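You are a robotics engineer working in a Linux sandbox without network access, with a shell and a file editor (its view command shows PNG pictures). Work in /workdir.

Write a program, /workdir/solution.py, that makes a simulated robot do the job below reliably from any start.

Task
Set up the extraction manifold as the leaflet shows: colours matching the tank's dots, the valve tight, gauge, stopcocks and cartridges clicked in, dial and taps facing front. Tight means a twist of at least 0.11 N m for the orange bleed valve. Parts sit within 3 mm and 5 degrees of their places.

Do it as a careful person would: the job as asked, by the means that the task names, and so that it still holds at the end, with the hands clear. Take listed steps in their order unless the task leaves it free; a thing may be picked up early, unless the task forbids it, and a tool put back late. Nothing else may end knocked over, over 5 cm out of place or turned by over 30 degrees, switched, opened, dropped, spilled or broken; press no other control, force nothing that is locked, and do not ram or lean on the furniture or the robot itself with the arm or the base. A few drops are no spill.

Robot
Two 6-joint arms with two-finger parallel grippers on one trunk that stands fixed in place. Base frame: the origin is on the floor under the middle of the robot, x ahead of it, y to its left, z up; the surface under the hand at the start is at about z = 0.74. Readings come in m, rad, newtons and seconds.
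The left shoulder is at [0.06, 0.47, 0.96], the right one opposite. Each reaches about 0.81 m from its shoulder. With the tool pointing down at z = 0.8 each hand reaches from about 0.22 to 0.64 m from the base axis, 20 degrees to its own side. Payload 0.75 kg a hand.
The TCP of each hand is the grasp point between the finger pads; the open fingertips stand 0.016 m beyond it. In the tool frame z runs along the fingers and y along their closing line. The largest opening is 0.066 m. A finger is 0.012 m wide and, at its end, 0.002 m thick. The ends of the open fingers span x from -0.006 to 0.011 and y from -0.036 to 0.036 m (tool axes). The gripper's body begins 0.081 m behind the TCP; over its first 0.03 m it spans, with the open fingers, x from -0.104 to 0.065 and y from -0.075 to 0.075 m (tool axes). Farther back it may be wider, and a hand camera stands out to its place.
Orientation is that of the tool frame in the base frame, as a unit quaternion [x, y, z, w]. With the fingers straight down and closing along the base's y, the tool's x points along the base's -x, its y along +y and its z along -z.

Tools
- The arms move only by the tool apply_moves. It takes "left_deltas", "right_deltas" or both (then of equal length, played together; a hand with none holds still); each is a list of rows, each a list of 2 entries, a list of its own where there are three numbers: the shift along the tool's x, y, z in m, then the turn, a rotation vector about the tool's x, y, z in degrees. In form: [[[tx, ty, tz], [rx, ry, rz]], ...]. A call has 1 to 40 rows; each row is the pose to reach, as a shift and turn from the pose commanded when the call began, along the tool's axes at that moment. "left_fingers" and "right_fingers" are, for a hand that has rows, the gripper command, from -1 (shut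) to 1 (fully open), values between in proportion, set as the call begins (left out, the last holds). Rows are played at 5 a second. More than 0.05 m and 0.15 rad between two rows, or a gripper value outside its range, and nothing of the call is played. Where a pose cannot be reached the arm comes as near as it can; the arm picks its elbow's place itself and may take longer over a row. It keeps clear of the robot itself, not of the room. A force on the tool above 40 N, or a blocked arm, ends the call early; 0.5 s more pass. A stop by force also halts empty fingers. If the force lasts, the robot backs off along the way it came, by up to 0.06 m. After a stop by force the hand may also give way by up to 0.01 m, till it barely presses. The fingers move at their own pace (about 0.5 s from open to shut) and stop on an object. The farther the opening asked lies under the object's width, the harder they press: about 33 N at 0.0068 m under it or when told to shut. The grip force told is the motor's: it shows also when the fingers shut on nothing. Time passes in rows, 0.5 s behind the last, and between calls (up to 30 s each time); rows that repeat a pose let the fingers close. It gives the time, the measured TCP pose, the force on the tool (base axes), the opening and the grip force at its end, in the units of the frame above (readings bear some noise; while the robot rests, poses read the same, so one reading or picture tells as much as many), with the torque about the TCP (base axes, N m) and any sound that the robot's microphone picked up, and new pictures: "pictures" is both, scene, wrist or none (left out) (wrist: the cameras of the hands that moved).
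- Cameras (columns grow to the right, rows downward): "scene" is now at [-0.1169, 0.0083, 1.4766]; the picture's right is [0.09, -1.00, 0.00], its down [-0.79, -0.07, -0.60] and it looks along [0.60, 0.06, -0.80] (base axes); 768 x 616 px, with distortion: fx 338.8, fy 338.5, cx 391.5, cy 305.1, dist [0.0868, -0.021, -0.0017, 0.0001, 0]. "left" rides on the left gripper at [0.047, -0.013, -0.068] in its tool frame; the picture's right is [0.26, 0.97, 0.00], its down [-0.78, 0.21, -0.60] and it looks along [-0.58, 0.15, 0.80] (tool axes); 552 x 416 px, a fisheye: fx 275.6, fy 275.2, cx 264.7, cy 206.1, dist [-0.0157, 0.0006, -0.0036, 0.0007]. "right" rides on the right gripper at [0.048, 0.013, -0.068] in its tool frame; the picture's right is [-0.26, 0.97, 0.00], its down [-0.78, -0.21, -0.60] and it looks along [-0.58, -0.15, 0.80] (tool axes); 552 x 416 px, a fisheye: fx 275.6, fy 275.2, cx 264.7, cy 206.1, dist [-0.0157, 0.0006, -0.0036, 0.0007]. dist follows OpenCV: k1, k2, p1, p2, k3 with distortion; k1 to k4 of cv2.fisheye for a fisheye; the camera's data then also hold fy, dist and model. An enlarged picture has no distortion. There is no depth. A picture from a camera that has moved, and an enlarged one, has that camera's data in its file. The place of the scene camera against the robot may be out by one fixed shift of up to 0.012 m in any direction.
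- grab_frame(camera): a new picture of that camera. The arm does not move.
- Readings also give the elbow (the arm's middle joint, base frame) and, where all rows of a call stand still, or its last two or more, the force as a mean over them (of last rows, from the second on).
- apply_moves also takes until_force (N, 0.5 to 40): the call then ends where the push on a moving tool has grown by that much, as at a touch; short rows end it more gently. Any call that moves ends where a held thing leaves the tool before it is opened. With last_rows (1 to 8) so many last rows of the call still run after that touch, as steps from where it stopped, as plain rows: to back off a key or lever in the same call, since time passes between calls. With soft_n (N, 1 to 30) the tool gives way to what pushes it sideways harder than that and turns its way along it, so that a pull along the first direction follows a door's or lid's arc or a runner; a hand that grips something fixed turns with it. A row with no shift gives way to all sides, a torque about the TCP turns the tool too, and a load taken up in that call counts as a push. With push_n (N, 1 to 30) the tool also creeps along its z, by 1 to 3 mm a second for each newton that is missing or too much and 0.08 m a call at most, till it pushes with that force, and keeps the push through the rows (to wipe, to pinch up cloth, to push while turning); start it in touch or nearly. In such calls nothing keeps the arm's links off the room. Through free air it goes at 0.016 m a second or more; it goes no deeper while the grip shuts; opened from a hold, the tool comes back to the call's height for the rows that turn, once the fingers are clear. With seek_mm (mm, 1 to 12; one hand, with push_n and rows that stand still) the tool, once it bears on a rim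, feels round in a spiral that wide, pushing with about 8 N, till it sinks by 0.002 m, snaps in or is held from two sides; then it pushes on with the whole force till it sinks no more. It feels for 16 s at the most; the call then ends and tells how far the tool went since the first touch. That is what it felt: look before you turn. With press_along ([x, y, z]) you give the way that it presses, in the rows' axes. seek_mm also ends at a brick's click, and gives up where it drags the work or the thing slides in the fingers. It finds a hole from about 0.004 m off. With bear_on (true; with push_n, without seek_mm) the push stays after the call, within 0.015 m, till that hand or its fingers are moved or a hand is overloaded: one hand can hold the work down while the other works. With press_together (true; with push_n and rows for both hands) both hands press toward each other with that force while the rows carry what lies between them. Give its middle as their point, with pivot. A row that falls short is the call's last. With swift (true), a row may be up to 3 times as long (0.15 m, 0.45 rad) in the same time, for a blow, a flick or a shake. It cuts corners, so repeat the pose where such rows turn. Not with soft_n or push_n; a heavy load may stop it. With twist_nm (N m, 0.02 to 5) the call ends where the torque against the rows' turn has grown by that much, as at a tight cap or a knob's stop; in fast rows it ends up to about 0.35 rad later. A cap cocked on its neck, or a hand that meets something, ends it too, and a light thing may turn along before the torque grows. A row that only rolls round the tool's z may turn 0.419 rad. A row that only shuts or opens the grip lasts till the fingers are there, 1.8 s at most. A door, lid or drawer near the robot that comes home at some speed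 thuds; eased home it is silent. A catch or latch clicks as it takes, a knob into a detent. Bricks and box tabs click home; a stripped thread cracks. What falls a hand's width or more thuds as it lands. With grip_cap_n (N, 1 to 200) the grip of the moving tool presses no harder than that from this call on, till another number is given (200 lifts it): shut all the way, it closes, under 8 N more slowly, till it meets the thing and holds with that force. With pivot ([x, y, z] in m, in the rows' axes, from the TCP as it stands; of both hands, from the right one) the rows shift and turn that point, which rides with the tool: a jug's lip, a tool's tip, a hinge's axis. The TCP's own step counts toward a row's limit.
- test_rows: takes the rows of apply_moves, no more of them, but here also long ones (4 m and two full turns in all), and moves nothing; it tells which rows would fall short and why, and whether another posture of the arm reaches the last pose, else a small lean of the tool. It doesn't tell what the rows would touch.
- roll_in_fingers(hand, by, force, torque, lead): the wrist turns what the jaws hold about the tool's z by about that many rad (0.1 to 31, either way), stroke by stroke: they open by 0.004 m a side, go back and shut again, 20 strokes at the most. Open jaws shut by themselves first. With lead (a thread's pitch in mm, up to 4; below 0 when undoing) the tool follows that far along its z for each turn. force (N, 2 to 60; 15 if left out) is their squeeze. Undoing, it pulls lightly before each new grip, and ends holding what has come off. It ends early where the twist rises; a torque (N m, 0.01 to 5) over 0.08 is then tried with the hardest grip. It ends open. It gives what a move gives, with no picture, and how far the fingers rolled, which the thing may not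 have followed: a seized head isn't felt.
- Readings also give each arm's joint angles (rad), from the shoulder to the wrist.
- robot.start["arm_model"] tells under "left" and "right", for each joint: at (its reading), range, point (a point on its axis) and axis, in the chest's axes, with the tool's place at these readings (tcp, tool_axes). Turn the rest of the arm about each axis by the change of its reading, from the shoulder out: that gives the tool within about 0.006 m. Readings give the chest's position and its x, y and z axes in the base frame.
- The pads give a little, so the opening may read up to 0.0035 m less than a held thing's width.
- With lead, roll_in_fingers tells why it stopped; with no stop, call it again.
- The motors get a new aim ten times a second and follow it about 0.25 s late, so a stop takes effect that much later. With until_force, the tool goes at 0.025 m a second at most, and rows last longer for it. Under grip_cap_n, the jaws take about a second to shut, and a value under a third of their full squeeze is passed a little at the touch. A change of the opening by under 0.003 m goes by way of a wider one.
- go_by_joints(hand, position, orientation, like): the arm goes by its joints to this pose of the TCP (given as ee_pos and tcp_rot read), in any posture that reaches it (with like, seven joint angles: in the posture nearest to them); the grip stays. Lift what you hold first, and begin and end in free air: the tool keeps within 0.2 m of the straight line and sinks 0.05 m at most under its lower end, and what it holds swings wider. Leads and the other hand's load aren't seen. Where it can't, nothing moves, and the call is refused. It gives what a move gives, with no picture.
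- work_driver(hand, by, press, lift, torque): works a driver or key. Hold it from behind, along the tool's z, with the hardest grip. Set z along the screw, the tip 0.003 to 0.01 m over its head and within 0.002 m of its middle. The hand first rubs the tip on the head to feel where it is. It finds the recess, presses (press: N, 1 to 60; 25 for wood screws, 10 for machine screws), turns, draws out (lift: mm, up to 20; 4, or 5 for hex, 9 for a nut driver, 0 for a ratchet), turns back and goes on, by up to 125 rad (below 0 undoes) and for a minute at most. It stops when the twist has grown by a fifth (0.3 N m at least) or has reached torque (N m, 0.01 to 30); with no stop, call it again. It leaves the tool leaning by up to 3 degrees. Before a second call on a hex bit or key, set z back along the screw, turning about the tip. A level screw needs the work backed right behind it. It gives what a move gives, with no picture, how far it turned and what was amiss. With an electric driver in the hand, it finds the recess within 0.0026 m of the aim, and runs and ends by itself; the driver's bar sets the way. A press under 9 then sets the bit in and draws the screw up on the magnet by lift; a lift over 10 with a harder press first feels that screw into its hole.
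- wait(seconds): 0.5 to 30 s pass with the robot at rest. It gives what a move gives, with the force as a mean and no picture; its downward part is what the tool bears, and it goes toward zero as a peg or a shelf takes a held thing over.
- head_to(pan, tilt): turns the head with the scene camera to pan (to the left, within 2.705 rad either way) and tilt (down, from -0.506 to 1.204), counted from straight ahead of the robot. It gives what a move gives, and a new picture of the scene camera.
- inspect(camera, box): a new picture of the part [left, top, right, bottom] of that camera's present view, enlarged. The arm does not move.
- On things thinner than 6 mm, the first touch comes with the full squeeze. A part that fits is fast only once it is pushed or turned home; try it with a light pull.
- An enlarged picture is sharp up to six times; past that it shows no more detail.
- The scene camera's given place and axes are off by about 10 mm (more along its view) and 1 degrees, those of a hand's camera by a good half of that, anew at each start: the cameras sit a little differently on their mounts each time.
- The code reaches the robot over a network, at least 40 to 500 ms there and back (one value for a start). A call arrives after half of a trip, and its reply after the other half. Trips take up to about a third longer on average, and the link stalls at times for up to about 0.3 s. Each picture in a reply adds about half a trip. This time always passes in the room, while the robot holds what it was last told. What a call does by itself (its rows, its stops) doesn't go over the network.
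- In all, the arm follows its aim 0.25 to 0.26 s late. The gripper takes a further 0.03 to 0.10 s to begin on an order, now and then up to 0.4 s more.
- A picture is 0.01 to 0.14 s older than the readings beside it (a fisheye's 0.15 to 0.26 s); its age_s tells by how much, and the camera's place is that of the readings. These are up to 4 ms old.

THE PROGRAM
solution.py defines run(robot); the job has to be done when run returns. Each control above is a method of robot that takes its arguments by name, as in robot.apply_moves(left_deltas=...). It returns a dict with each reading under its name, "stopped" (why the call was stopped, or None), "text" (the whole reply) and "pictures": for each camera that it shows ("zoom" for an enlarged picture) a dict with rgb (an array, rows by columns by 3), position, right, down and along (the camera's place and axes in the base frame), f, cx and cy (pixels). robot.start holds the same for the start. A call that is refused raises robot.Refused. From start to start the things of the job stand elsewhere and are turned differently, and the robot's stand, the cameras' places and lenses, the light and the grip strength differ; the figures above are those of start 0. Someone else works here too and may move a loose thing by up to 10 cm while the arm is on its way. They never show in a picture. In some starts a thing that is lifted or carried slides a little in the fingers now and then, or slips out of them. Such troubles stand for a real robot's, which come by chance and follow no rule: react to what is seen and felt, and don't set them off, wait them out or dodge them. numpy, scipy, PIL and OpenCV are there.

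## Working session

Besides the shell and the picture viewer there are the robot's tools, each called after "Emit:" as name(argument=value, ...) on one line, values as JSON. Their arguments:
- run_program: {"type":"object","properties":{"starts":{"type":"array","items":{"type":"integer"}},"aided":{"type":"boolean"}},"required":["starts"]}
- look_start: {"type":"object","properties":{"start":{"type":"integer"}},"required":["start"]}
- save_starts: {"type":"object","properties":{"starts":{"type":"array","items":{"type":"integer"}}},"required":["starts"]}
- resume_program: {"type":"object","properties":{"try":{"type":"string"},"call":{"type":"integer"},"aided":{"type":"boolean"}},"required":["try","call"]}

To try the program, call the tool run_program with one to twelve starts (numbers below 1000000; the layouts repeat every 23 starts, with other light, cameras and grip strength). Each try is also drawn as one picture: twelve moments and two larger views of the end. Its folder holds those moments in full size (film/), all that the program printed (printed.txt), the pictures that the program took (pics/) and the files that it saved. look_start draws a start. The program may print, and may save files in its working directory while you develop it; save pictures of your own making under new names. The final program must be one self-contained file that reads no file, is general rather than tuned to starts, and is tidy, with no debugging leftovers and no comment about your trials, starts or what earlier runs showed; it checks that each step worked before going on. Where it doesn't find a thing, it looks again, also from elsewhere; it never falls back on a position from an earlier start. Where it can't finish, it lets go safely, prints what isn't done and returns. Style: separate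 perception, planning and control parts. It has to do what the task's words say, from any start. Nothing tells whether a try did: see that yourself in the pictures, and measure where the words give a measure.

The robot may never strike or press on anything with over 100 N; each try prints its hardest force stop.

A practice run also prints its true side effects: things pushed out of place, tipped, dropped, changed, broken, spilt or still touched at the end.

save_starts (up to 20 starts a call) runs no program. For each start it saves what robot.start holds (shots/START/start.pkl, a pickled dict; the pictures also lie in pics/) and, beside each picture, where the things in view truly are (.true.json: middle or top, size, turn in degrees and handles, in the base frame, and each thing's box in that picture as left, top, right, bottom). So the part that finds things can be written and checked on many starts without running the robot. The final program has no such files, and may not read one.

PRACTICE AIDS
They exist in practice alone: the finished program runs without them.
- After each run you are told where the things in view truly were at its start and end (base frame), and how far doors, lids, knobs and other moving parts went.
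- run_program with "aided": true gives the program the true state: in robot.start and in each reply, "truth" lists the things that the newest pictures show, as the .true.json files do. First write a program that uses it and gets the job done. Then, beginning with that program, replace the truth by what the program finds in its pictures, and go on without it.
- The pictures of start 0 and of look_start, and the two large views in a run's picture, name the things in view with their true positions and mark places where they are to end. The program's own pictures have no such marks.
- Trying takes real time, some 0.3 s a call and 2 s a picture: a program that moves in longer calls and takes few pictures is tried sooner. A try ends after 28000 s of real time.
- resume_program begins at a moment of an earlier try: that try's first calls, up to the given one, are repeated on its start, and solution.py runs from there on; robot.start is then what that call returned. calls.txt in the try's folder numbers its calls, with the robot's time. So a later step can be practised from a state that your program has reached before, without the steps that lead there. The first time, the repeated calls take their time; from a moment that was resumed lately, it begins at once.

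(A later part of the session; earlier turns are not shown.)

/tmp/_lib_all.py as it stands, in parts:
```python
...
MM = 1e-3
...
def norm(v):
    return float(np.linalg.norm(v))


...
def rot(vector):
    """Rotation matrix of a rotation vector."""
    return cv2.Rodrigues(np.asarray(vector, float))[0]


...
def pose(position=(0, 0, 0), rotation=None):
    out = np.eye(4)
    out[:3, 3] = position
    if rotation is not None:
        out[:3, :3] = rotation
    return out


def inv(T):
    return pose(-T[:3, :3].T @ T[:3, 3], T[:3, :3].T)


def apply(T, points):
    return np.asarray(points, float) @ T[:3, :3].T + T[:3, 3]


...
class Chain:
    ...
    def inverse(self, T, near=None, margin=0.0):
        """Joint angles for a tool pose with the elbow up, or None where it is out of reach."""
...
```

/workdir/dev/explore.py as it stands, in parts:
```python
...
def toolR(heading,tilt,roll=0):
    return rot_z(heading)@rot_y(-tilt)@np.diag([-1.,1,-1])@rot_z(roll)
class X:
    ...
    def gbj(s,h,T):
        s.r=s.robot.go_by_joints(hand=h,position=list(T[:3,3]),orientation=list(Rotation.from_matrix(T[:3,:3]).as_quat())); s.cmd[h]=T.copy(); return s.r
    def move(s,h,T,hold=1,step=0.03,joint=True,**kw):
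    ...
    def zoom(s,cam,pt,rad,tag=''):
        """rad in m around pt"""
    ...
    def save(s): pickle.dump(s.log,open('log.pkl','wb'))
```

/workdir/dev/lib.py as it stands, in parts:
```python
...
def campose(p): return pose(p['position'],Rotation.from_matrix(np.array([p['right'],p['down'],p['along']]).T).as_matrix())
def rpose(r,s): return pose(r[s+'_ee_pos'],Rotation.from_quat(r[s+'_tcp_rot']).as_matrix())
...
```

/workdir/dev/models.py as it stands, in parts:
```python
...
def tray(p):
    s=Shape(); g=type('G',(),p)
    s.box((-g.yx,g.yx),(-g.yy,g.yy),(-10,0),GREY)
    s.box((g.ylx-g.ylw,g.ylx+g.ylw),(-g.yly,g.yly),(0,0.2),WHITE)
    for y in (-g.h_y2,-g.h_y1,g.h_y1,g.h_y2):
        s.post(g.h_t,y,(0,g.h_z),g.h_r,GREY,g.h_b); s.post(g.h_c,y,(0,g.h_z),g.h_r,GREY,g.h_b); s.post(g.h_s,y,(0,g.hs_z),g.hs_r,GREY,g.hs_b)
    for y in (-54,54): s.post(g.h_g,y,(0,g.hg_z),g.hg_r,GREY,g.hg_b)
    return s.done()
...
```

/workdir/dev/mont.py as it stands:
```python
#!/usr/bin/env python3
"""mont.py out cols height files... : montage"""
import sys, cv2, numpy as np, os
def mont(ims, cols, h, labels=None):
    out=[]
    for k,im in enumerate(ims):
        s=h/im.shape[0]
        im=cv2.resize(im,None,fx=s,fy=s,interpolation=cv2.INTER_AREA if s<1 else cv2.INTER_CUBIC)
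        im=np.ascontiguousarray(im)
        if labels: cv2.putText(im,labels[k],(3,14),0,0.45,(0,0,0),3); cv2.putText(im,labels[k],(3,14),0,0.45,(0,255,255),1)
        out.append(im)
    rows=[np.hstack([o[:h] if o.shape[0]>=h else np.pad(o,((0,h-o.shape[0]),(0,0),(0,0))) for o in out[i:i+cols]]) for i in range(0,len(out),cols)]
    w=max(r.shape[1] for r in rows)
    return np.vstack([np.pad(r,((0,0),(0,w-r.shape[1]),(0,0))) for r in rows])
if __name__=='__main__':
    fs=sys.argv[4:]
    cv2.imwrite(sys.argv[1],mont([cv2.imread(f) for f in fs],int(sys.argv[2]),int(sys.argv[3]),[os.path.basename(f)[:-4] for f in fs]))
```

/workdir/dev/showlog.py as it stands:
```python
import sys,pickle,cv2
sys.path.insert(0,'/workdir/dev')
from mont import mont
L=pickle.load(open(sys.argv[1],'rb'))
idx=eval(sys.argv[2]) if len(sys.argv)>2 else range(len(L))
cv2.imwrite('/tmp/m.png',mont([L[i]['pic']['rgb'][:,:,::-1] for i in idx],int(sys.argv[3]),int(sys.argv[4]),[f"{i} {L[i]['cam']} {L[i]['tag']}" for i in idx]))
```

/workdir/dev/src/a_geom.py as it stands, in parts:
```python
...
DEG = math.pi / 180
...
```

View /tmp/m1.png

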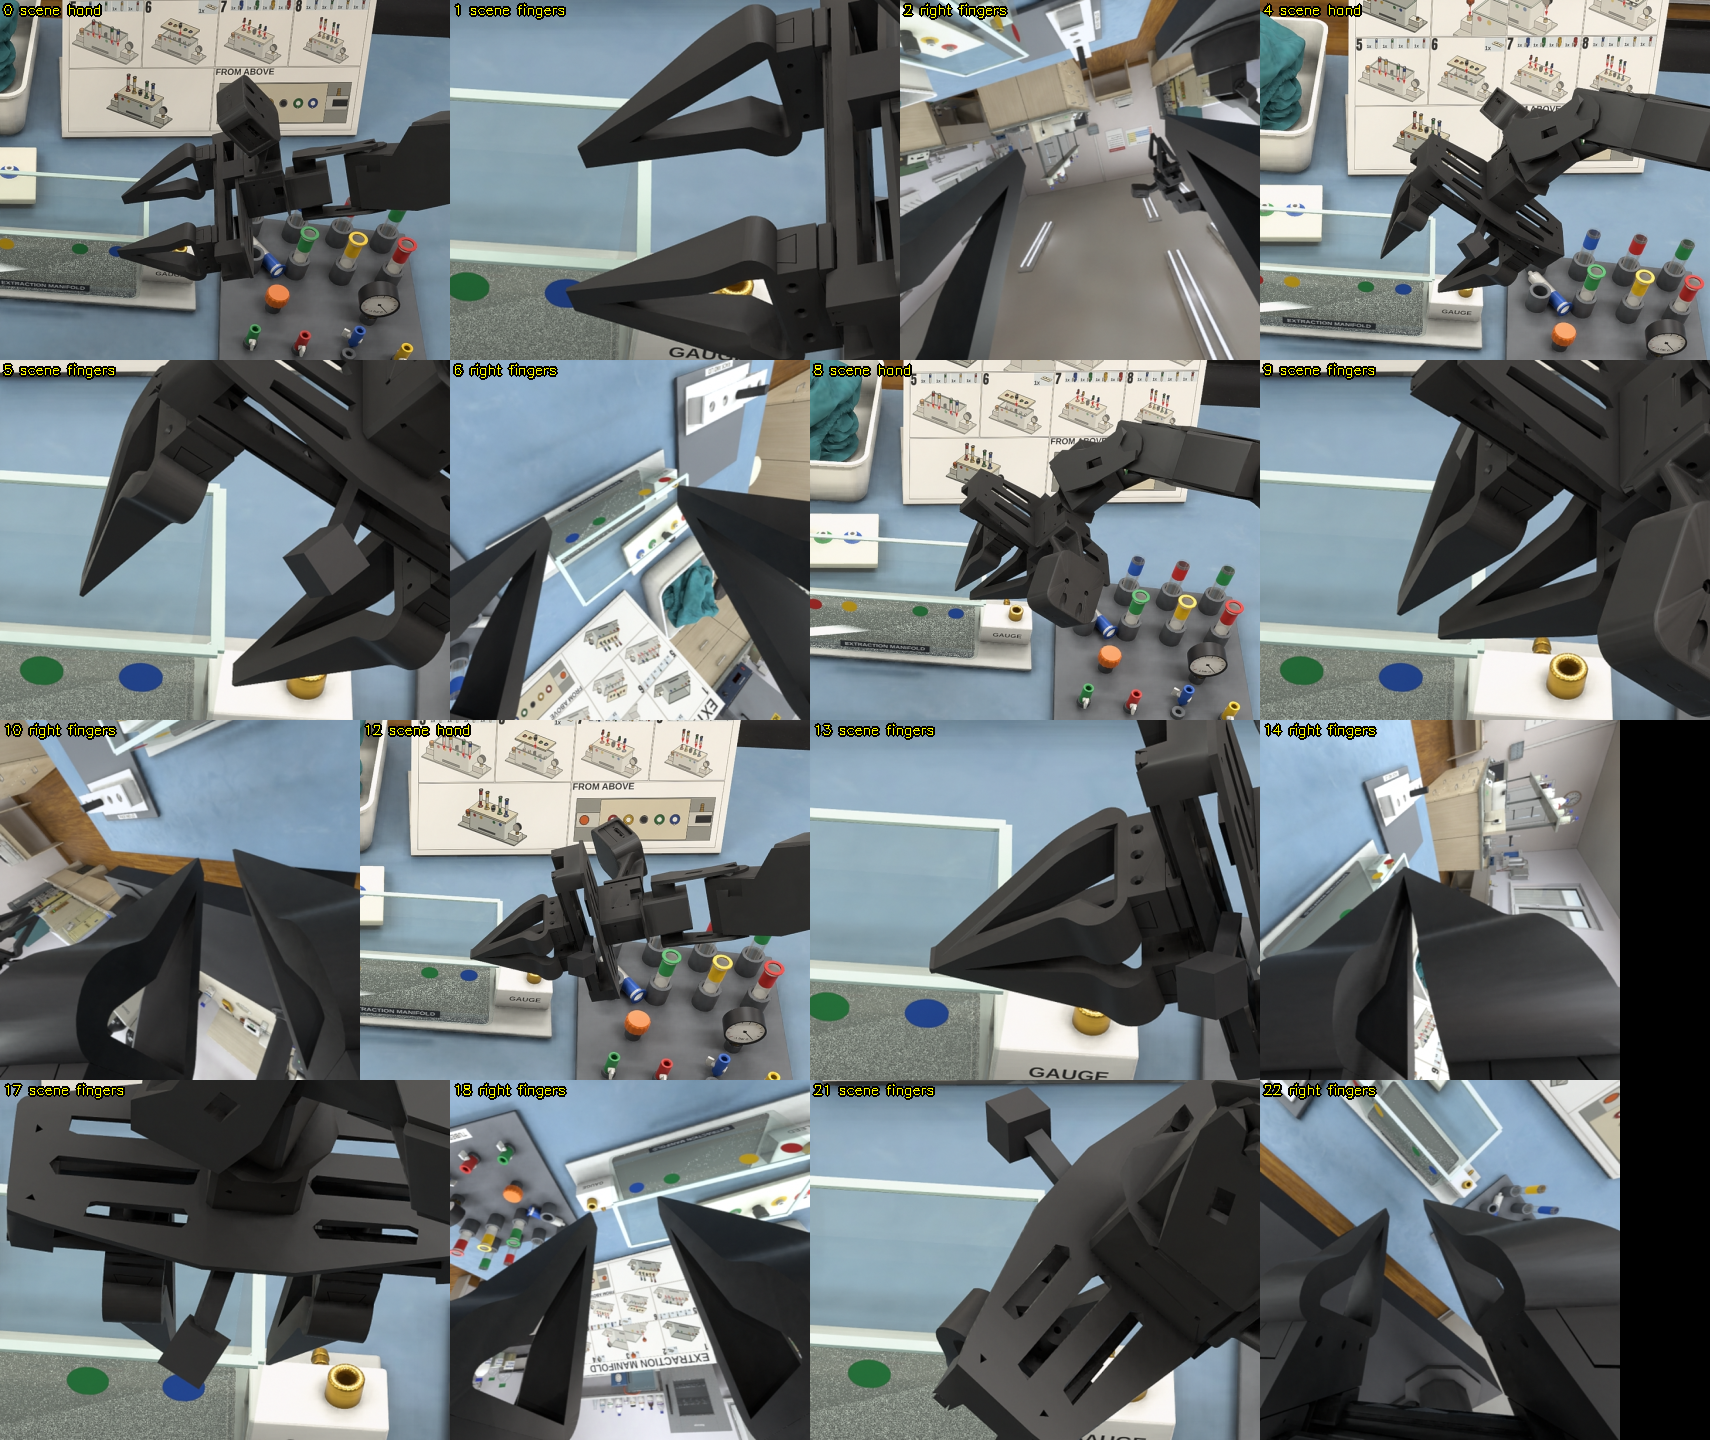

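View /tmp/m.png

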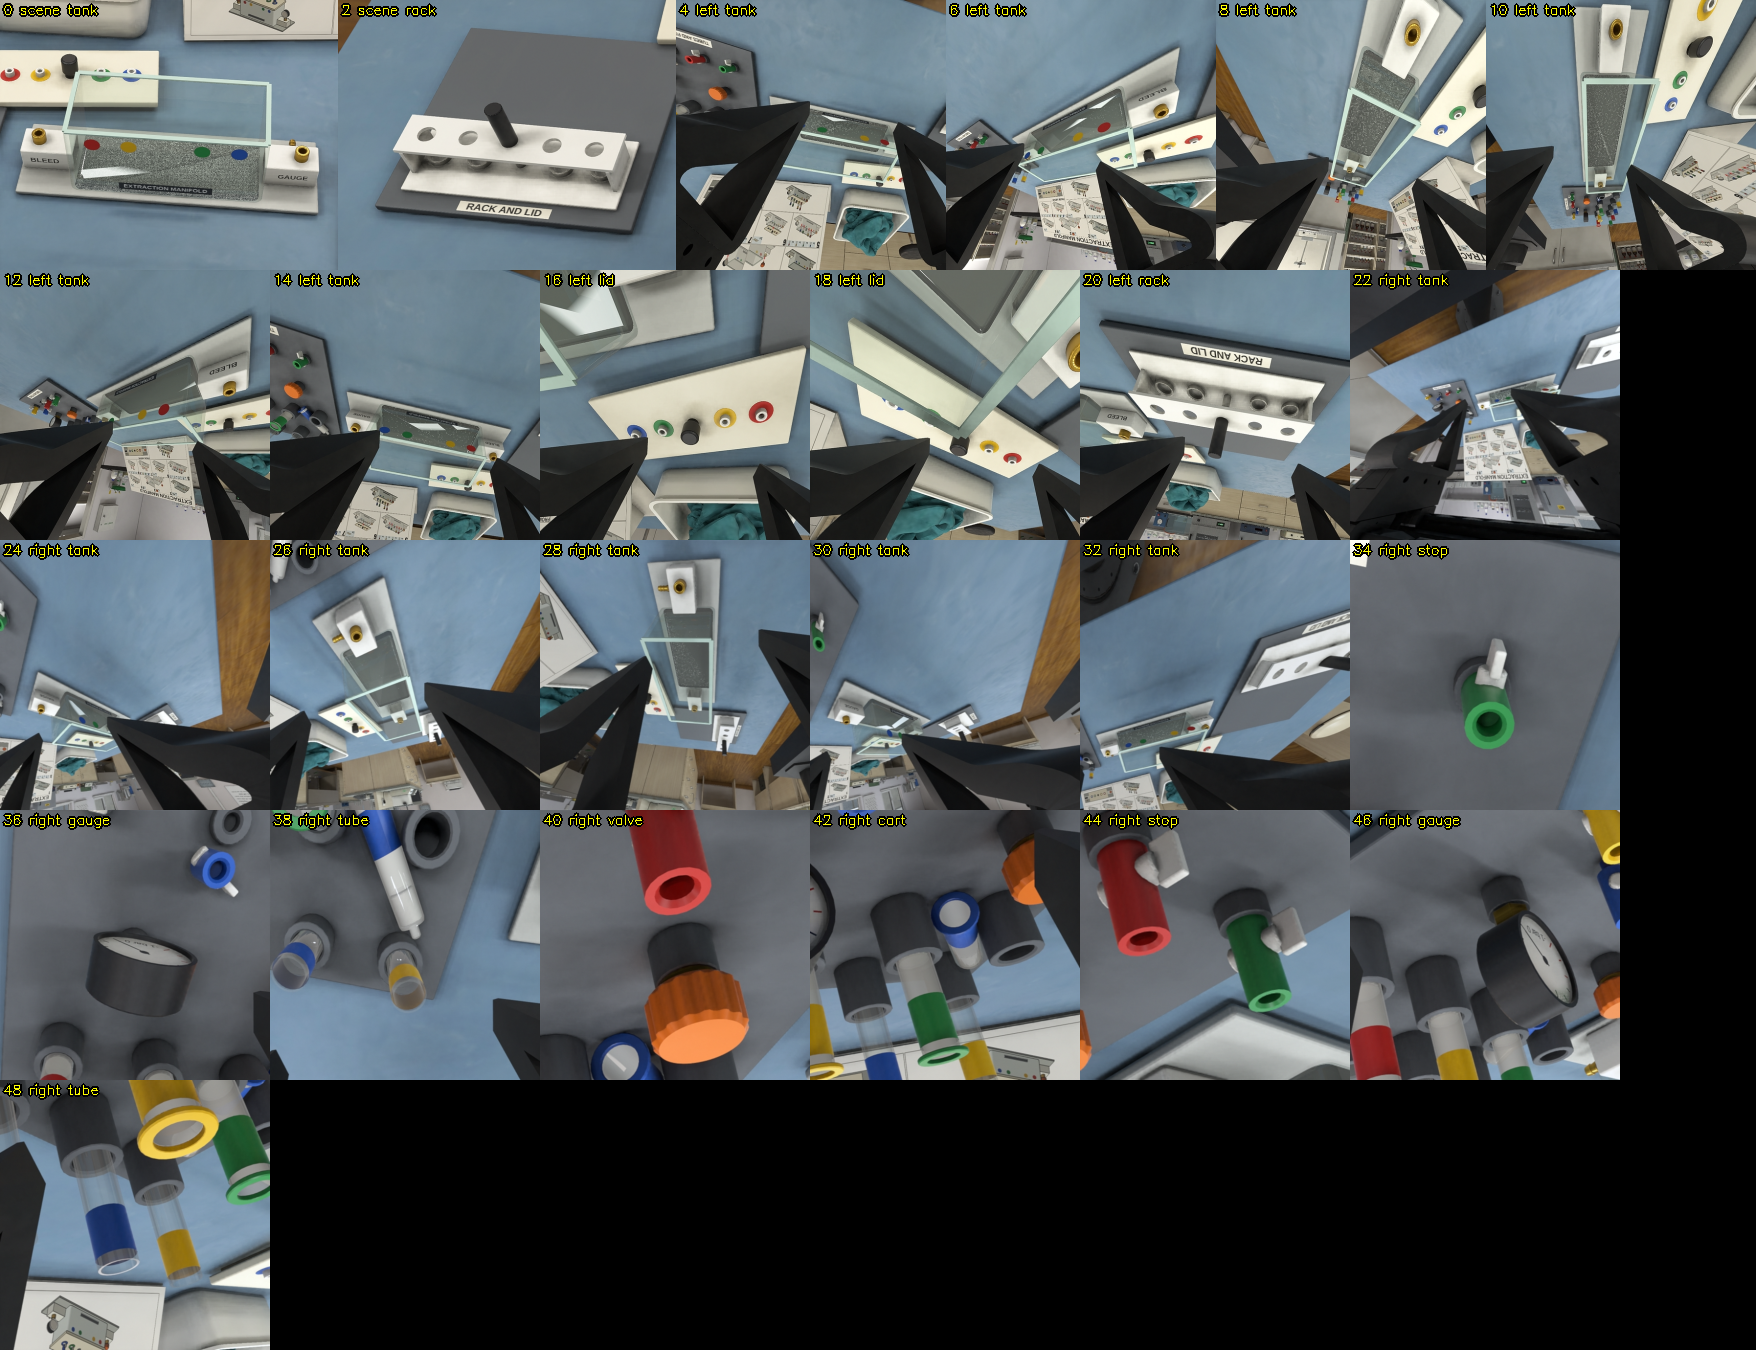

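```bash
cd /workdir; ls shots/0 shots/0/pics; python - <<'E'
import json,glob
print(open('/workdir/shots/0/pics/000_scene.true.json').read()[:1500])
for k in range(12):
    T={}
    for f in glob.glob(f'/workdir/shots/{k}/pics/*.true.json'):
        d=json.load(open(f))
        for t in (d if isinstance(d,list) else d.get('things',d.get('truth'))):
            T[t['name']]=t
    print(k,len(T))
    if k==0: print(list(T))
E
```

```text
shots/0:
pics
start.pkl

shots/0/pics:
000_left.json
000_left.png
000_left.true.json
000_right.json
000_right.png
000_right.true.json
000_scene.json
000_scene.png
000_scene.true.json
{"time_s": 0.0, "things": [{"name": "white tube rack", "centre": [0.387, 0.41, 0.794], "size": [0.212, 0.082, 0.088], "yaw": -91.0, "tilt": 0, "foot_top_z": [0.75, 0.838], "box": [209, 285, 302, 326]}, {"name": "cream manifold lid", "centre": [0.624, 0.205, 0.764], "size": [0.236, 0.106, 0.045], "yaw": -85.0, "tilt": 3, "foot_top_z": [0.739, 0.789], "box": [309, 239, 386, 265]}, {"name": "red collection tube", "centre": [0.551, -0.299, 0.787], "size": [0.016, 0.016, 0.075], "yaw": -94.0, "tilt": 0, "foot_top_z": [0.75, 0.825], "box": [523, 260, 535, 277]}, {"name": "yellow collection tube", "centre": [0.558, -0.192, 0.787], "size": [0.016, 0.016, 0.075], "yaw": -94.0, "tilt": 0, "foot_top_z": [0.75, 0.825], "box": [483, 257, 494, 272]}, {"name": "green collection tube", "centre": [0.547, -0.353, 0.787], "size": [0.016, 0.016, 0.075], "yaw": -94.0, "tilt": 0, "foot_top_z": [0.75, 0.825], "box": [545, 264, 556, 279]}, {"name": "blue collection tube", "centre": [0.554, -0.245, 0.787], "size": [0.016, 0.016, 0.075], "yaw": -94.0, "tilt": 0, "foot_top_z": [0.75, 0.825], "box": [503, 260, 514, 274]}, {"name": "red stopcock", "centre": [0.376, -0.234, 0.766], "size":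 [0.012, 0.022, 0.031], "yaw": -94.0, "tilt": 0, "foot_top_z": [0.75, 0.781], "box": [505, 321, 513, 333]}, {"name": "red extraction cartridge", "centre": [0.487, -0.349, 0.786], "size": [0.021, 0.021, 0.072], "yaw": -94.0, "tilt": 0, "foot_top_z": [0.75, 0.822], "box": [546, 279, 561, 296]}, {"name": "yellow stopcock", 
0 16
['white tube rack', 'cream manifold lid', 'red collection tube', 'yellow collection tube', 'green collection tube', 'blue collection tube', 'red stopcock', 'red extraction cartridge', 'yellow stopcock', 'yellow extraction cartridge', 'green stopcock', 'green extraction cartridge', 'blue stopcock', 'blue extraction cartridge', 'vacuum gauge', 'orange bleed valve']
1 16
2 16
3 16
4 16
5 16
6 16
7 16
8 16
9 16
10 16
11 16
```

```bash
cd /workdir; cat > dev/truth.py <<'E'
import json,glob
def truth_of(k):
    T={}
    for f in glob.glob(f'/workdir/shots/{k}/pics/*.true.json'):
        for t in json.load(open(f))['things']: T[t['name']]=t
    return T
E
python - <<'E'
import sys; sys.path.insert(0,'/workdir/dev')
from truth import *
import numpy as np
for k in range(12):
    T=truth_of(k)
    tubes=[T[c+' collection tube']['centre'] for c in ('yellow','blue','red','green')]
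    c=np.mean(tubes,0); yaw=T['red collection tube']['yaw']+90; a=np.radians(yaw)
    R=np.array([[np.cos(a),-np.sin(a)],[np.sin(a),np.cos(a)]]); o=c[:2]-R@[0.0895,0]
    s=f"{k}: tray {o.round(3)} {yaw:.0f} | "
    for n in ('white tube rack','cream manifold lid'):
        t=T[n]; s+=f"{n.split()[-1]} {t['centre']} y{t['yaw']+90:.0f} t{t['tilt']} | "
    home={}
    for r,x,order in (('collection tube',89.5,'yellow blue red green'),('extraction cartridge',29.5,'blue green yellow red'),('stopcock',-89,'green red blue yellow')):
        for cc,y in zip(order.split(),(81,27,-27,-81)): home[cc+' '+r]=(x,y)
    home['orange bleed valve']=(-30,54); home['vacuum gauge']=(-30,-54)
    for n,h in home.items():
        t=T[n]; p=R.T@(np.array(t['centre'][:2])-o)*1000
        if np.hypot(*(p-h))>5: s+=f"\n     {n}: tray({p[0]:.0f},{p[1]:.0f}) abs {t['centre']} yaw {t['yaw']+90:.0f} tilt {t['tilt']} z{t['foot_top_z']}"
    print(s)
E
```

```text
0: tray [ 0.463 -0.266] -4 | rack [0.387, 0.41, 0.794] y-1 t0 | lid [0.624, 0.205, 0.764] y5 t3 | 
     blue extraction cartridge: tray(47,68) abs [0.515, -0.201, 0.759] yaw 33 tilt 88 z[0.745, 0.772]
     blue stopcock: tray(-67,-31) abs [0.394, -0.292, 0.765] yaw 237 tilt 0 z[0.75, 0.781]
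1: tray [ 0.493 -0.42 ] 0 | rack [0.417, 0.304, 0.794] y178 t0 | lid [0.644, 0.28, 0.769] y-1 t7 | 
     red stopcock: tray(-95,12) abs [0.398, -0.408, 0.765] yaw 14 tilt 0 z[0.75, 0.781]
     blue stopcock: tray(-99,-33) abs [0.394, -0.453, 0.765] yaw 123 tilt 0 z[0.75, 0.781]
     yellow stopcock: tray(-99,-77) abs [0.394, -0.497, 0.765] yaw 230 tilt 0 z[0.75, 0.781]
2: tray [ 0.493 -0.22 ] 0 | rack [0.373, 0.383, 0.794] y35 t0 | lid [0.599, 0.511, 0.772] y270 t0 | 
     red extraction cartridge: tray(40,-100) abs [0.533, -0.32, 0.786] yaw -47 tilt 0 z[0.75, 0.822]
     orange bleed valve: tray(-32,30) abs [0.461, -0.19, 0.76] yaw -62 tilt 58 z[0.737, 0.783]
     vacuum gauge: tray(8,-221) abs [0.501, -0.441, 0.757] yaw 216 tilt 63 z[0.724, 0.789]
3: tray [ 0.444 -0.42 ] 0 | rack [0.323, 0.237, 0.794] y148 t0 | lid [0.528, 0.265, 0.772] y1 t0 | 
     red stopcock: tray(-104,34) abs [0.339, -0.386, 0.765] yaw 23 tilt 0 z[0.75, 0.781]
     orange bleed valve: tray(-45,41) abs [0.398, -0.379, 0.765] yaw -37 tilt 0 z[0.75, 0.78]
4: tray [ 0.498 -0.337] 5 | rack [0.377, 0.473, 0.793] y191 t7 | lid [0.599, 0.368, 0.772] y135 t0 | 
     blue extraction cartridge: tray(51,76) abs [0.542, -0.256, 0.759] yaw 65 tilt 88 z[0.746, 0.772]
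     red stopcock: tray(-89,47) abs [0.405, -0.297, 0.765] yaw -31 tilt 0 z[0.75, 0.781]
     yellow stopcock: tray(-79,-72) abs [0.425, -0.415, 0.765] yaw 78 tilt 0 z[0.75, 0.781]
     vacuum gauge: tray(-17,-34) abs [0.484, -0.372, 0.78] yaw 187 tilt 0 z[0.75, 0.81]
5: tray [ 0.561 -0.381] -1 | rack [0.437, 0.3, 0.794] y150 t0 | lid [0.609, 0.359, 0.772] y178 t0 | 
     blue stopcock: tray(-87,-58) abs [0.473, -0.438, 0.761] yaw 269 tilt 90 z[0.75, 0.772]
     yellow stopcock: tray(-102,-90) abs [0.457, -0.47, 0.765] yaw 58 tilt 0 z[0.75, 0.781]
     vacuum gauge: tray(-22,-70) abs [0.538, -0.451, 0.78] yaw -37 tilt 0 z[0.75, 0.81]
6: tray [ 0.444 -0.27 ] -1 | rack [0.3, 0.316, 0.793] y187 t11 | lid [0.54, 0.455, 0.772] y158 t0 | 
     blue stopcock: tray(-91,-45) abs [0.352, -0.314, 0.765] yaw 70 tilt 0 z[0.75, 0.781]
7: tray [ 0.444 -0.27 ] 0 | rack [0.409, 0.402, 0.794] y111 t0 | lid [0.332, 0.139, 0.762] y175 t0 | 
     blue extraction cartridge: tray(17,60) abs [0.46, -0.21, 0.786] yaw 250 tilt 0 z[0.75, 0.822]
     green stopcock: tray(-93,70) abs [0.351, -0.2, 0.765] yaw 208 tilt 0 z[0.75, 0.781]
     orange bleed valve: tray(-40,23) abs [0.403, -0.247, 0.763] yaw 84 tilt 90 z[0.748, 0.778]
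8: tray [ 0.491 -0.384] -1 | rack [0.41, 0.167, 0.794] y182 t0 | lid [0.63, 0.276, 0.771] y264 t4 | 
     red stopcock: tray(-63,2) abs [0.428, -0.381, 0.755] yaw 153 tilt 90 z[0.746, 0.763]
     yellow stopcock: tray(-73,-88) abs [0.417, -0.471, 0.765] yaw 66 tilt 0 z[0.75, 0.781]
9: tray [ 0.493 -0.32 ] 0 | rack [0.355, 0.367, 0.792] y158 t7 | lid [0.582, 0.443, 0.772] y96 t0 | 
     yellow extraction cartridge: tray(45,-42) abs [0.538, -0.362, 0.786] yaw 17 tilt 0 z[0.75, 0.822]
     green stopcock: tray(-115,70) abs [0.378, -0.25, 0.755] yaw 11 tilt 90 z[0.746, 0.763]
     blue stopcock: tray(-100,-20) abs [0.393, -0.34, 0.765] yaw 229 tilt 0 z[0.75, 0.781]
10: tray [ 0.493 -0.37 ] 0 | rack [0.526, 0.393, 0.794] y265 t0 | lid [0.633, 0.242, 0.771] y266 t4 | 
     red stopcock: tray(-109,42) abs [0.384, -0.328, 0.765] yaw 20 tilt 0 z[0.75, 0.781]
11: tray [ 0.556 -0.422] 0 | rack [0.422, 0.288, 0.794] y-26 t0 | lid [0.682, 0.266, 0.77] y22 t5 | 
     orange bleed valve: tray(-10,44) abs [0.546, -0.378, 0.765] yaw 185 tilt 0 z[0.75, 0.78]
```

```bash
cd /workdir; python dev/showlog.py runs/006_start0/log.pkl "[1,13,5,18]" 2 600; cat dev/cal4.py | head -60
```

```text
exec(open('/workdir/dev/lib.py').read())
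from scipy.optimize import least_squares
L=pickle.load(open('/workdir/runs/005_start0/log.pkl','rb')); cams,_=pickle.load(open('/workdir/dev/cal3.pkl','rb'))
st=pickle.load(open('/workdir/shots/0/start.pkl','rb'))
def mount(h):
    s=1 if h=='left' else -1
    z=unit([-0.5765,0.153*s,0.8025]); return pose([0.0475,-0.0125*s,-0.068],frame_along(z,np.array([0.257*s,0.9665,0])))
for h in ('left','right'):
    ch=Chain(st['arm_model'][h],np.array([0,0,0.96])); M=mount(h)
    idx=[i for i,l in enumerate(L) if l['cam']==h and i not in (17,18,21,30,35,38,34,39,40,45)]
    T=[rpose(L[i]['r'],h) for i in idx]; Q=[ch.inverse(t,near=np.array(L[i]['r'][h+'_joint angles'])[ch.USED]) for t,i in zip(T,idx)]
    QC=[ch.inverse(L[i]['cmd'][h],near=q) for i,q in zip(idx,Q)]
    for i,t,q,qc in zip(idx,T,Q,QC):
        E=cams[i]@inv(M); 
        print(i,q.round(2),'err',d6(np.r_[E[:3,3]-t[:3,3],rotvec(E[:3,:3]@t[:3,:3].T)]).round(1),'cmd-q',((qc-q)*1000).round(0))
    def grav(q):
        pts,ax,tool=ch.links(q); ms=[(1,0.8,(pts[1]+pts[2])/2),(2,0.8,(pts[2]+pts[3])/2),(5,0.9,pts[3]+tool[:3,2]*0.09-tool[:3,0]*0.015)]
        return np.array([sum(m*np.cross(c-pts[j],-EZ*9.8)@ax[j] for k,m,c in ms if k>=j) for j in range(6)])
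    def model(x,q,mode):
        dq=x[:6]*DEG
        if mode>=1: dq=dq+x[12:18]*DEG*grav(q)
        if mode>=2: dq=dq+x[18:24]*DEG*np.sin(q)+x[24:30]*DEG*np.cos(q)
        return nudged(ch.forward(q+dq)@M,np.r_[x[6:9]*MM,x[9:12]*DEG])
    for mode in (0,1,2):
        def res(x): return np.concatenate([d6f(step_between(model(x,q,mode),cams[i]))*[1,1,1,4,4,4] for i,q in zip(idx,Q)]+[x/10])
        d6f=lambda v:np.r_[v[:3]/MM,v[3:]/DEG]
        r=least_squares(res,np.zeros(30),loss='soft_l1'); e=r.fun[:-30].reshape(-1,6)/[1,1,1,4,4,4]
        print(h,mode,'rms',np.sqrt((e**2).mean(0)).round(2),r.x[:12+6*(mode>0)+12*(mode>1)].round(1))
    def model2(x,q,mode):
        dq=x[:6]*DEG; dp=x[12:18]*DEG
        if mode==0: dp=dq*x[12]
        if mode>=2: dq=dq+x[21:27]*DEG*grav(q); dp=dp+x[27:33]*DEG*grav(q)
        T=pose(ch.forward(q+dp)[:3,3]+x[18:21]*MM,ch.forward(q+dq)[:3,:3])
        return nudged(T@M,np.r_[x[6:9]*MM,x[9:12]*DEG])
    for mode in (0,1,2):
        def res(x): return np.concatenate([d6f(step_between(model2(x,q,mode),cams[i]))*[1,1,1,4,4,4] for i,q in zip(idx,Q)]+[x/10])
        r=least_squares(res,np.zeros(33),loss='soft_l1'); e=r.fun[:-33].reshape(-1,6)/[1,1,1,4,4,4]
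        print('SEP',h,mode,'rms',np.sqrt((e**2).mean(0)).round(2),r.x[:21+12*(mode>1)].round(1).tolist())
```

View /tmp/m.png

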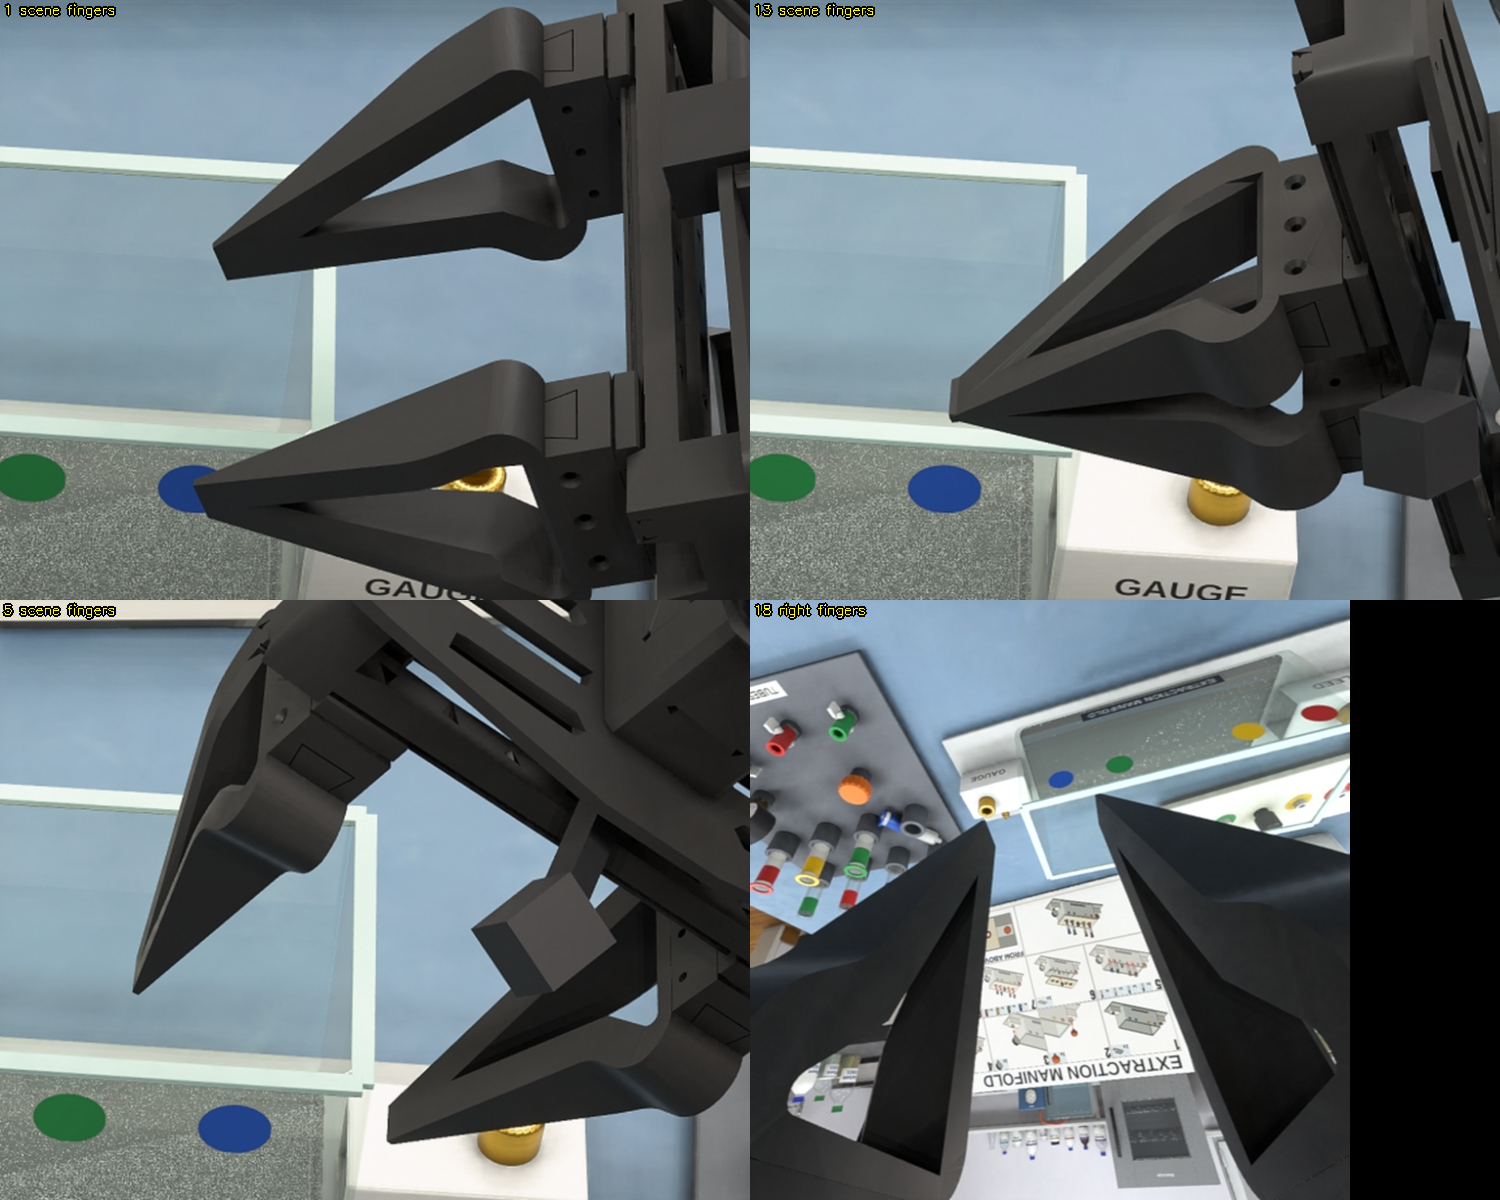

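```bash
cd /workdir; cat > solution.py <<'E'
import sys; sys.path.insert(0,'/workdir/dev')
from explore import *
def run(robot):
    x=X(robot)
    try: go(x,robot)
    finally: x.save()
def go(x,robot):
    x.scene=robot.start['pictures']['scene']
    x.gbj('left',pose([0.25,0.45,1.05],toolR(0,0.2)))
    x.gbj('right',pose([0.25,-0.45,1.05],toolR(0,0.2)))
    h='right'
    p=np.array([0.30,0.06,1.05]); R0=toolR(1.57,1.45)
    a,b=p+R0@[0,0,-0.10],p+R0@[0,0,-0.03]
    def two(tag):
        x.zoom('scene',a,0.18,'hand'+tag); x.zoom('scene',b,0.075,'fingers'+tag)
    two('bg')
    x.gbj(h,pose(p,toolR(1.57,1.45,0)))
    for rl in range(-150,151,20):
        T=pose(p,toolR(1.57,1.45,rl*DEG))
        if x.ch[h].inverse(T,margin=0.03) is None: print('skip',rl); continue
        x.move(h,T,hold=3,right_fingers=1)
        two(str(rl))
    x.gbj('right',pose([0.25,-0.45,1.05],toolR(0,0.2)))
    for h,s in (('right',-1),('left',1)):
        T=pose([0.35,0.05*s,0.83],toolR(-0.9*s,0.3,0))
        x.gbj(h,T)
        for f in (1,0.2,-0.4,-0.7,-1):
            x.move(h,T,hold=5,**{h+'_fingers':f})
            x.zoom(h,apply(T,[0,0,0]),0.055,'f%.1f'%f)
        x.gbj(h,pose([0.25,0.45*s,1.05],toolR(0,0.2)))
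E
```

```text
(no output)
```

Emit:
run_program(starts=[0])

```text
start 0: the program ran to its end; ended at 90 s after 78 calls; force stops 0; side effects: none; picture: runs/007_start0/film.png
truly, at the start (base frame, m): white tube rack middle [0.387, 0.41, 0.794], turned -91.0 degrees; cream manifold lid middle [0.624, 0.205, 0.764], turned -85.0 degrees; red collection tube middle [0.551, -0.299, 0.787], turned -94.0 degrees; yellow collection tube middle [0.558, -0.192, 0.787], turned -94.0 degrees; green collection tube middle [0.547, -0.353, 0.787], turned -94.0 degrees; blue collection tube middle [0.554, -0.245, 0.787], turned -94.0 degrees; red stopcock middle [0.376, -0.234, 0.766], turned -94.0 degrees; red extraction cartridge middle [0.487, -0.349, 0.786], turned -94.0 degrees; yellow stopcock middle [0.369, -0.342, 0.766], turned -94.0 degrees; yellow extraction cartridge middle [0.491, -0.295, 0.786], turned -94.0 degrees; green stopcock middle [0.379, -0.18, 0.766], turned -94.0 degrees; green extraction cartridge middle [0.494, -0.242, 0.786], turned -94.0 degrees; blue stopcock middle [0.394, -0.292, 0.765], turned 147.0 degrees; blue extraction cartridge middle [0.515, -0.201, 0.759], turned -57.0 degrees; vacuum gauge middle [0.43, -0.319, 0.78], turned -94.0 degrees; orange bleed valve middle [0.437, -0.211, 0.765], turned -94.0 degrees
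truly, at the end (base frame, m): white tube rack middle [0.387, 0.41, 0.794], turned -91.0 degrees; cream manifold lid middle [0.624, 0.205, 0.764], turned -85.0 degrees; red collection tube middle [0.551, -0.299, 0.787], turned -94.0 degrees; yellow collection tube middle [0.558, -0.192, 0.787], turned -94.0 degrees; green collection tube middle [0.547, -0.353, 0.787], turned -94.0 degrees; blue collection tube middle [0.554, -0.245, 0.787], turned -94.0 degrees; red stopcock middle [0.376, -0.234, 0.766], turned -94.0 degrees; red extraction cartridge middle [0.487, -0.349, 0.786], turned -94.0 degrees; yellow stopcock middle [0.369, -0.342, 0.766], turned -94.0 degrees; yellow extraction cartridge middle [0.491, -0.295, 0.786], turned -94.0 degrees; green stopcock middle [0.379, -0.18, 0.766], turned -94.0 degrees; green extraction cartridge middle [0.494, -0.242, 0.786], turned -94.0 degrees; blue stopcock middle [0.394, -0.292, 0.765], turned 147.0 degrees; blue extraction cartridge middle [0.515, -0.201, 0.759], turned -57.0 degrees; vacuum gauge middle [0.43, -0.319, 0.78], turned -94.0 degrees; orange bleed valve middle [0.437, -0.211, 0.765], turned -94.0 degrees
skip -50
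```

```bash
cd /workdir; python dev/showlog.py runs/007_start0/log.pkl "list(range(2,32,4))+list(range(3,32,4))+[32,34,36,39]" 5 270
```

```text
(no output)
```

View /tmp/m.png

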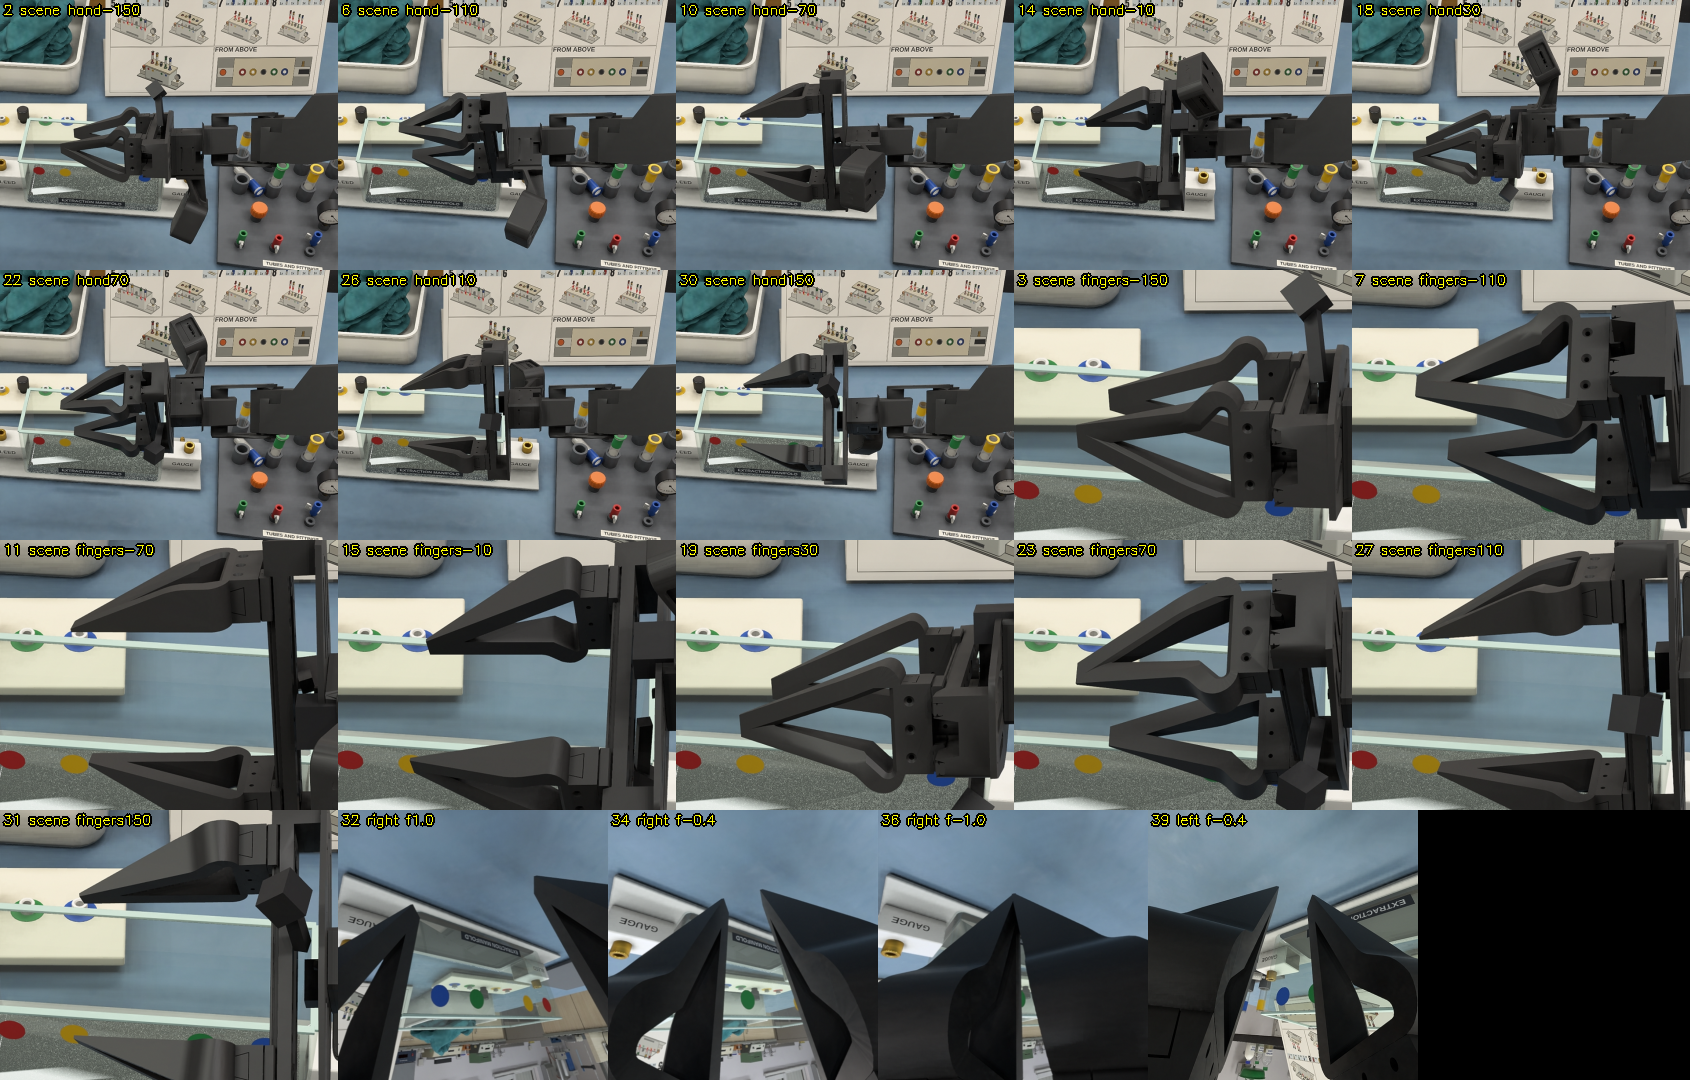

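```bash
cd /workdir; cat > dev/fing1.py <<'E'
exec(open('/workdir/dev/lib.py').read())
from scipy.optimize import least_squares
L=pickle.load(open('/workdir/runs/007_start0/log.pkl','rb'))
def mask(i):
    im=L[i]['pic']['rgb'].astype(np.float32); bg=L[i%2]['pic']['rgb'].astype(np.float32)
    g=np.median(im[:60].reshape(-1,3),0)/np.median(bg[:60].reshape(-1,3),0)
    d=np.linalg.norm(cv2.GaussianBlur(im,(0,0),1)-cv2.GaussianBlur(bg*g,(0,0),1),axis=2)
    hsv=cv2.cvtColor(cv2.GaussianBlur(im,(0,0),0.7)/255,cv2.COLOR_RGB2HSV)
    m=(hsv[...,2]<0.40)&(hsv[...,1]*hsv[...,2]<0.05)&(d>14)
    return cv2.morphologyEx(cv2.morphologyEx(m.astype(np.uint8),cv2.MORPH_OPEN,np.ones((2,2))),cv2.MORPH_CLOSE,np.ones((5,5)))
obs=[];ims=[]
for i in range(3,32,2):
    m=mask(i); p=L[i]['pic']
    n,lab,st,_=cv2.connectedComponentsWithStats(m); m=(lab==1+np.argmax(st[1:,4]))
    x0=np.flatnonzero(m.any(0))[0]
    n,lab,st,_=cv2.connectedComponentsWithStats(m[:,:x0+130].astype(np.uint8))
    tips=[]
    for k in 1+np.argsort(-st[1:,4])[:2]:
        ys,xs=np.nonzero(lab==k); s=xs<=xs.min()+7; tips.append((xs.min()+1,ys[s].mean()))
    im=p['rgb'][:,:,::-1].copy()
    if len(tips)==2:
        obs.append((i,np.array(tips)))
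        for t in tips: cv2.circle(im,(int(t[0]),int(t[1])),8,(255,0,255),2)
    ims.append(im)
def proj(i,x,P):
    p=L[i]['pic']; T=rpose(L[i]['r'],'right'); T=pose(T[:3,3]+x[:3]*MM,rot(x[3:6]*DEG)@T[:3,:3])
    c=apply(inv(campose(p))@T,P); return np.array([p['cx'],p['cy']])-0.5+p['f']*c[...,:2]/c[...,2:]
def res(x):
    out=[]
    for i,t in obs:
        q=proj(i,x,np.array([[x[6],-34,16],[x[6],34,16]])*MM); out.append(min([(q-t).ravel(),(q[::-1]-t).ravel()],key=norm))
    return np.r_[np.concatenate(out),x[:6]/20]
r=least_squares(res,np.zeros(7),loss='soft_l1',f_scale=3); print(r.x.round(2),r.fun[:-6].reshape(-1,4).round(0)); x=r.x
pickle.dump(x,open('/tmp/x.pkl','wb'))
def carve(idx,xs,ys,zs,allow):
    G=np.stack(np.meshgrid(xs,ys,zs,indexing='ij'),-1); miss=np.zeros(G.shape[:3],int)
    for i in idx:
        m=cv2.dilate(mask(i),np.ones((3,3),np.uint8)); q=proj(i,x,G*MM).round().astype(int)
        ins=(q[...,0]>=0)&(q[...,0]<m.shape[1])&(q[...,1]>=0)&(q[...,1]<m.shape[0])
        bg=L[i%2]['pic']['rgb'].max(2)<125
        a,b=np.clip(q[...,1],0,m.shape[0]-1),np.clip(q[...,0],0,m.shape[1]-1)
        miss+=ins&(m[a,b]==0)&~bg[a,b]
    return miss<=allow
xs,ys,zs=np.arange(-45,70,.5),np.arange(25,80,.5),np.array([15,12,8,4,0,-5,-10,-15,-20,-30,-40,-45,-50,-55,-60,-65,-70,-75])
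V=carve(range(3,32,2),xs,ys,zs,0)
for k,z in enumerate(zs):
    a,b=np.nonzero(V[:,:,k])
    if len(a): print(z,'x',xs[a.min()],xs[a.max()],'y-33',ys[b.min()]-33,ys[b.max()]-33)
xs,ys,zs=np.arange(-130,90,1.5),np.arange(-100,100,1.5),np.arange(-230,20,1.5)
V=carve(range(2,32,2),xs,ys,zs,0)
import matplotlib; matplotlib.use('Agg'); import matplotlib.pyplot as plt
f,ax=plt.subplots(1,2,figsize=(13,7))
ax[0].imshow(V.sum(1).T**.5,origin='lower',extent=[xs[0],xs[-1],zs[0],zs[-1]],cmap='gray_r'); ax[1].imshow(V.sum(0).T**.5,origin='lower',extent=[ys[0],ys[-1],zs[0],zs[-1]],cmap='gray_r')
for a in ax: a.grid(); a.locator_params(nbins=14)
plt.tight_layout(); plt.savefig('/tmp/m.png',dpi=90)
E
python dev/fing1.py
```

```text
[ 2.6  -4.24 -5.88 -0.9   0.76 -1.91  3.12] [[  -0.    1.    0.    0.]
 [ 166.  -50.   76. -289.]
 [   0.    7.    0.    2.]
 [  -1.    0.  -50.   39.]
 [  -1.   -2.   -1.   -3.]]
15 x -2.0 8.0 y-33 0.0 2.5
12 x -3.5 9.0 y-33 0.5 4.0
8 x -5.5 10.0 y-33 1.0 6.0
4 x -6.5 11.0 y-33 1.5 8.0
0 x -8.0 12.0 y-33 2.0 10.0
-5 x -9.5 15.0 y-33 2.5 34.0
-10 x -11.5 14.0 y-33 -1.5 35.0
-15 x -13.5 40.0 y-33 3.5 46.5
-20 x -15.5 39.5 y-33 4.0 46.5
-30 x -19.5 43.5 y-33 5.0 46.5
-40 x -40.0 42.5 y-33 6.0 46.5
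-45 x -43.5 60.5 y-33 6.5 46.5
-50 x -43.5 62.5 y-33 7.0 46.5
-55 x -43.0 38.0 y-33 7.5 46.5
-60 x -43.5 37.0 y-33 8.0 46.5
-65 x -45.0 37.5 y-33 8.5 46.5
-70 x -45.0 38.5 y-33 8.5 46.5
-75 x -42.5 69.0 y-33 -8.0 46.5Traceback (most recent call last):
  File "/workdir/dev/fing1.py", line 51, in <module>
    import matplotlib; matplotlib.use('Agg'); import matplotlib.pyplot as plt
    ^^^^^^^^^^^^^^^^^
ModuleNotFoundError: No module named 'matplotlib'
```

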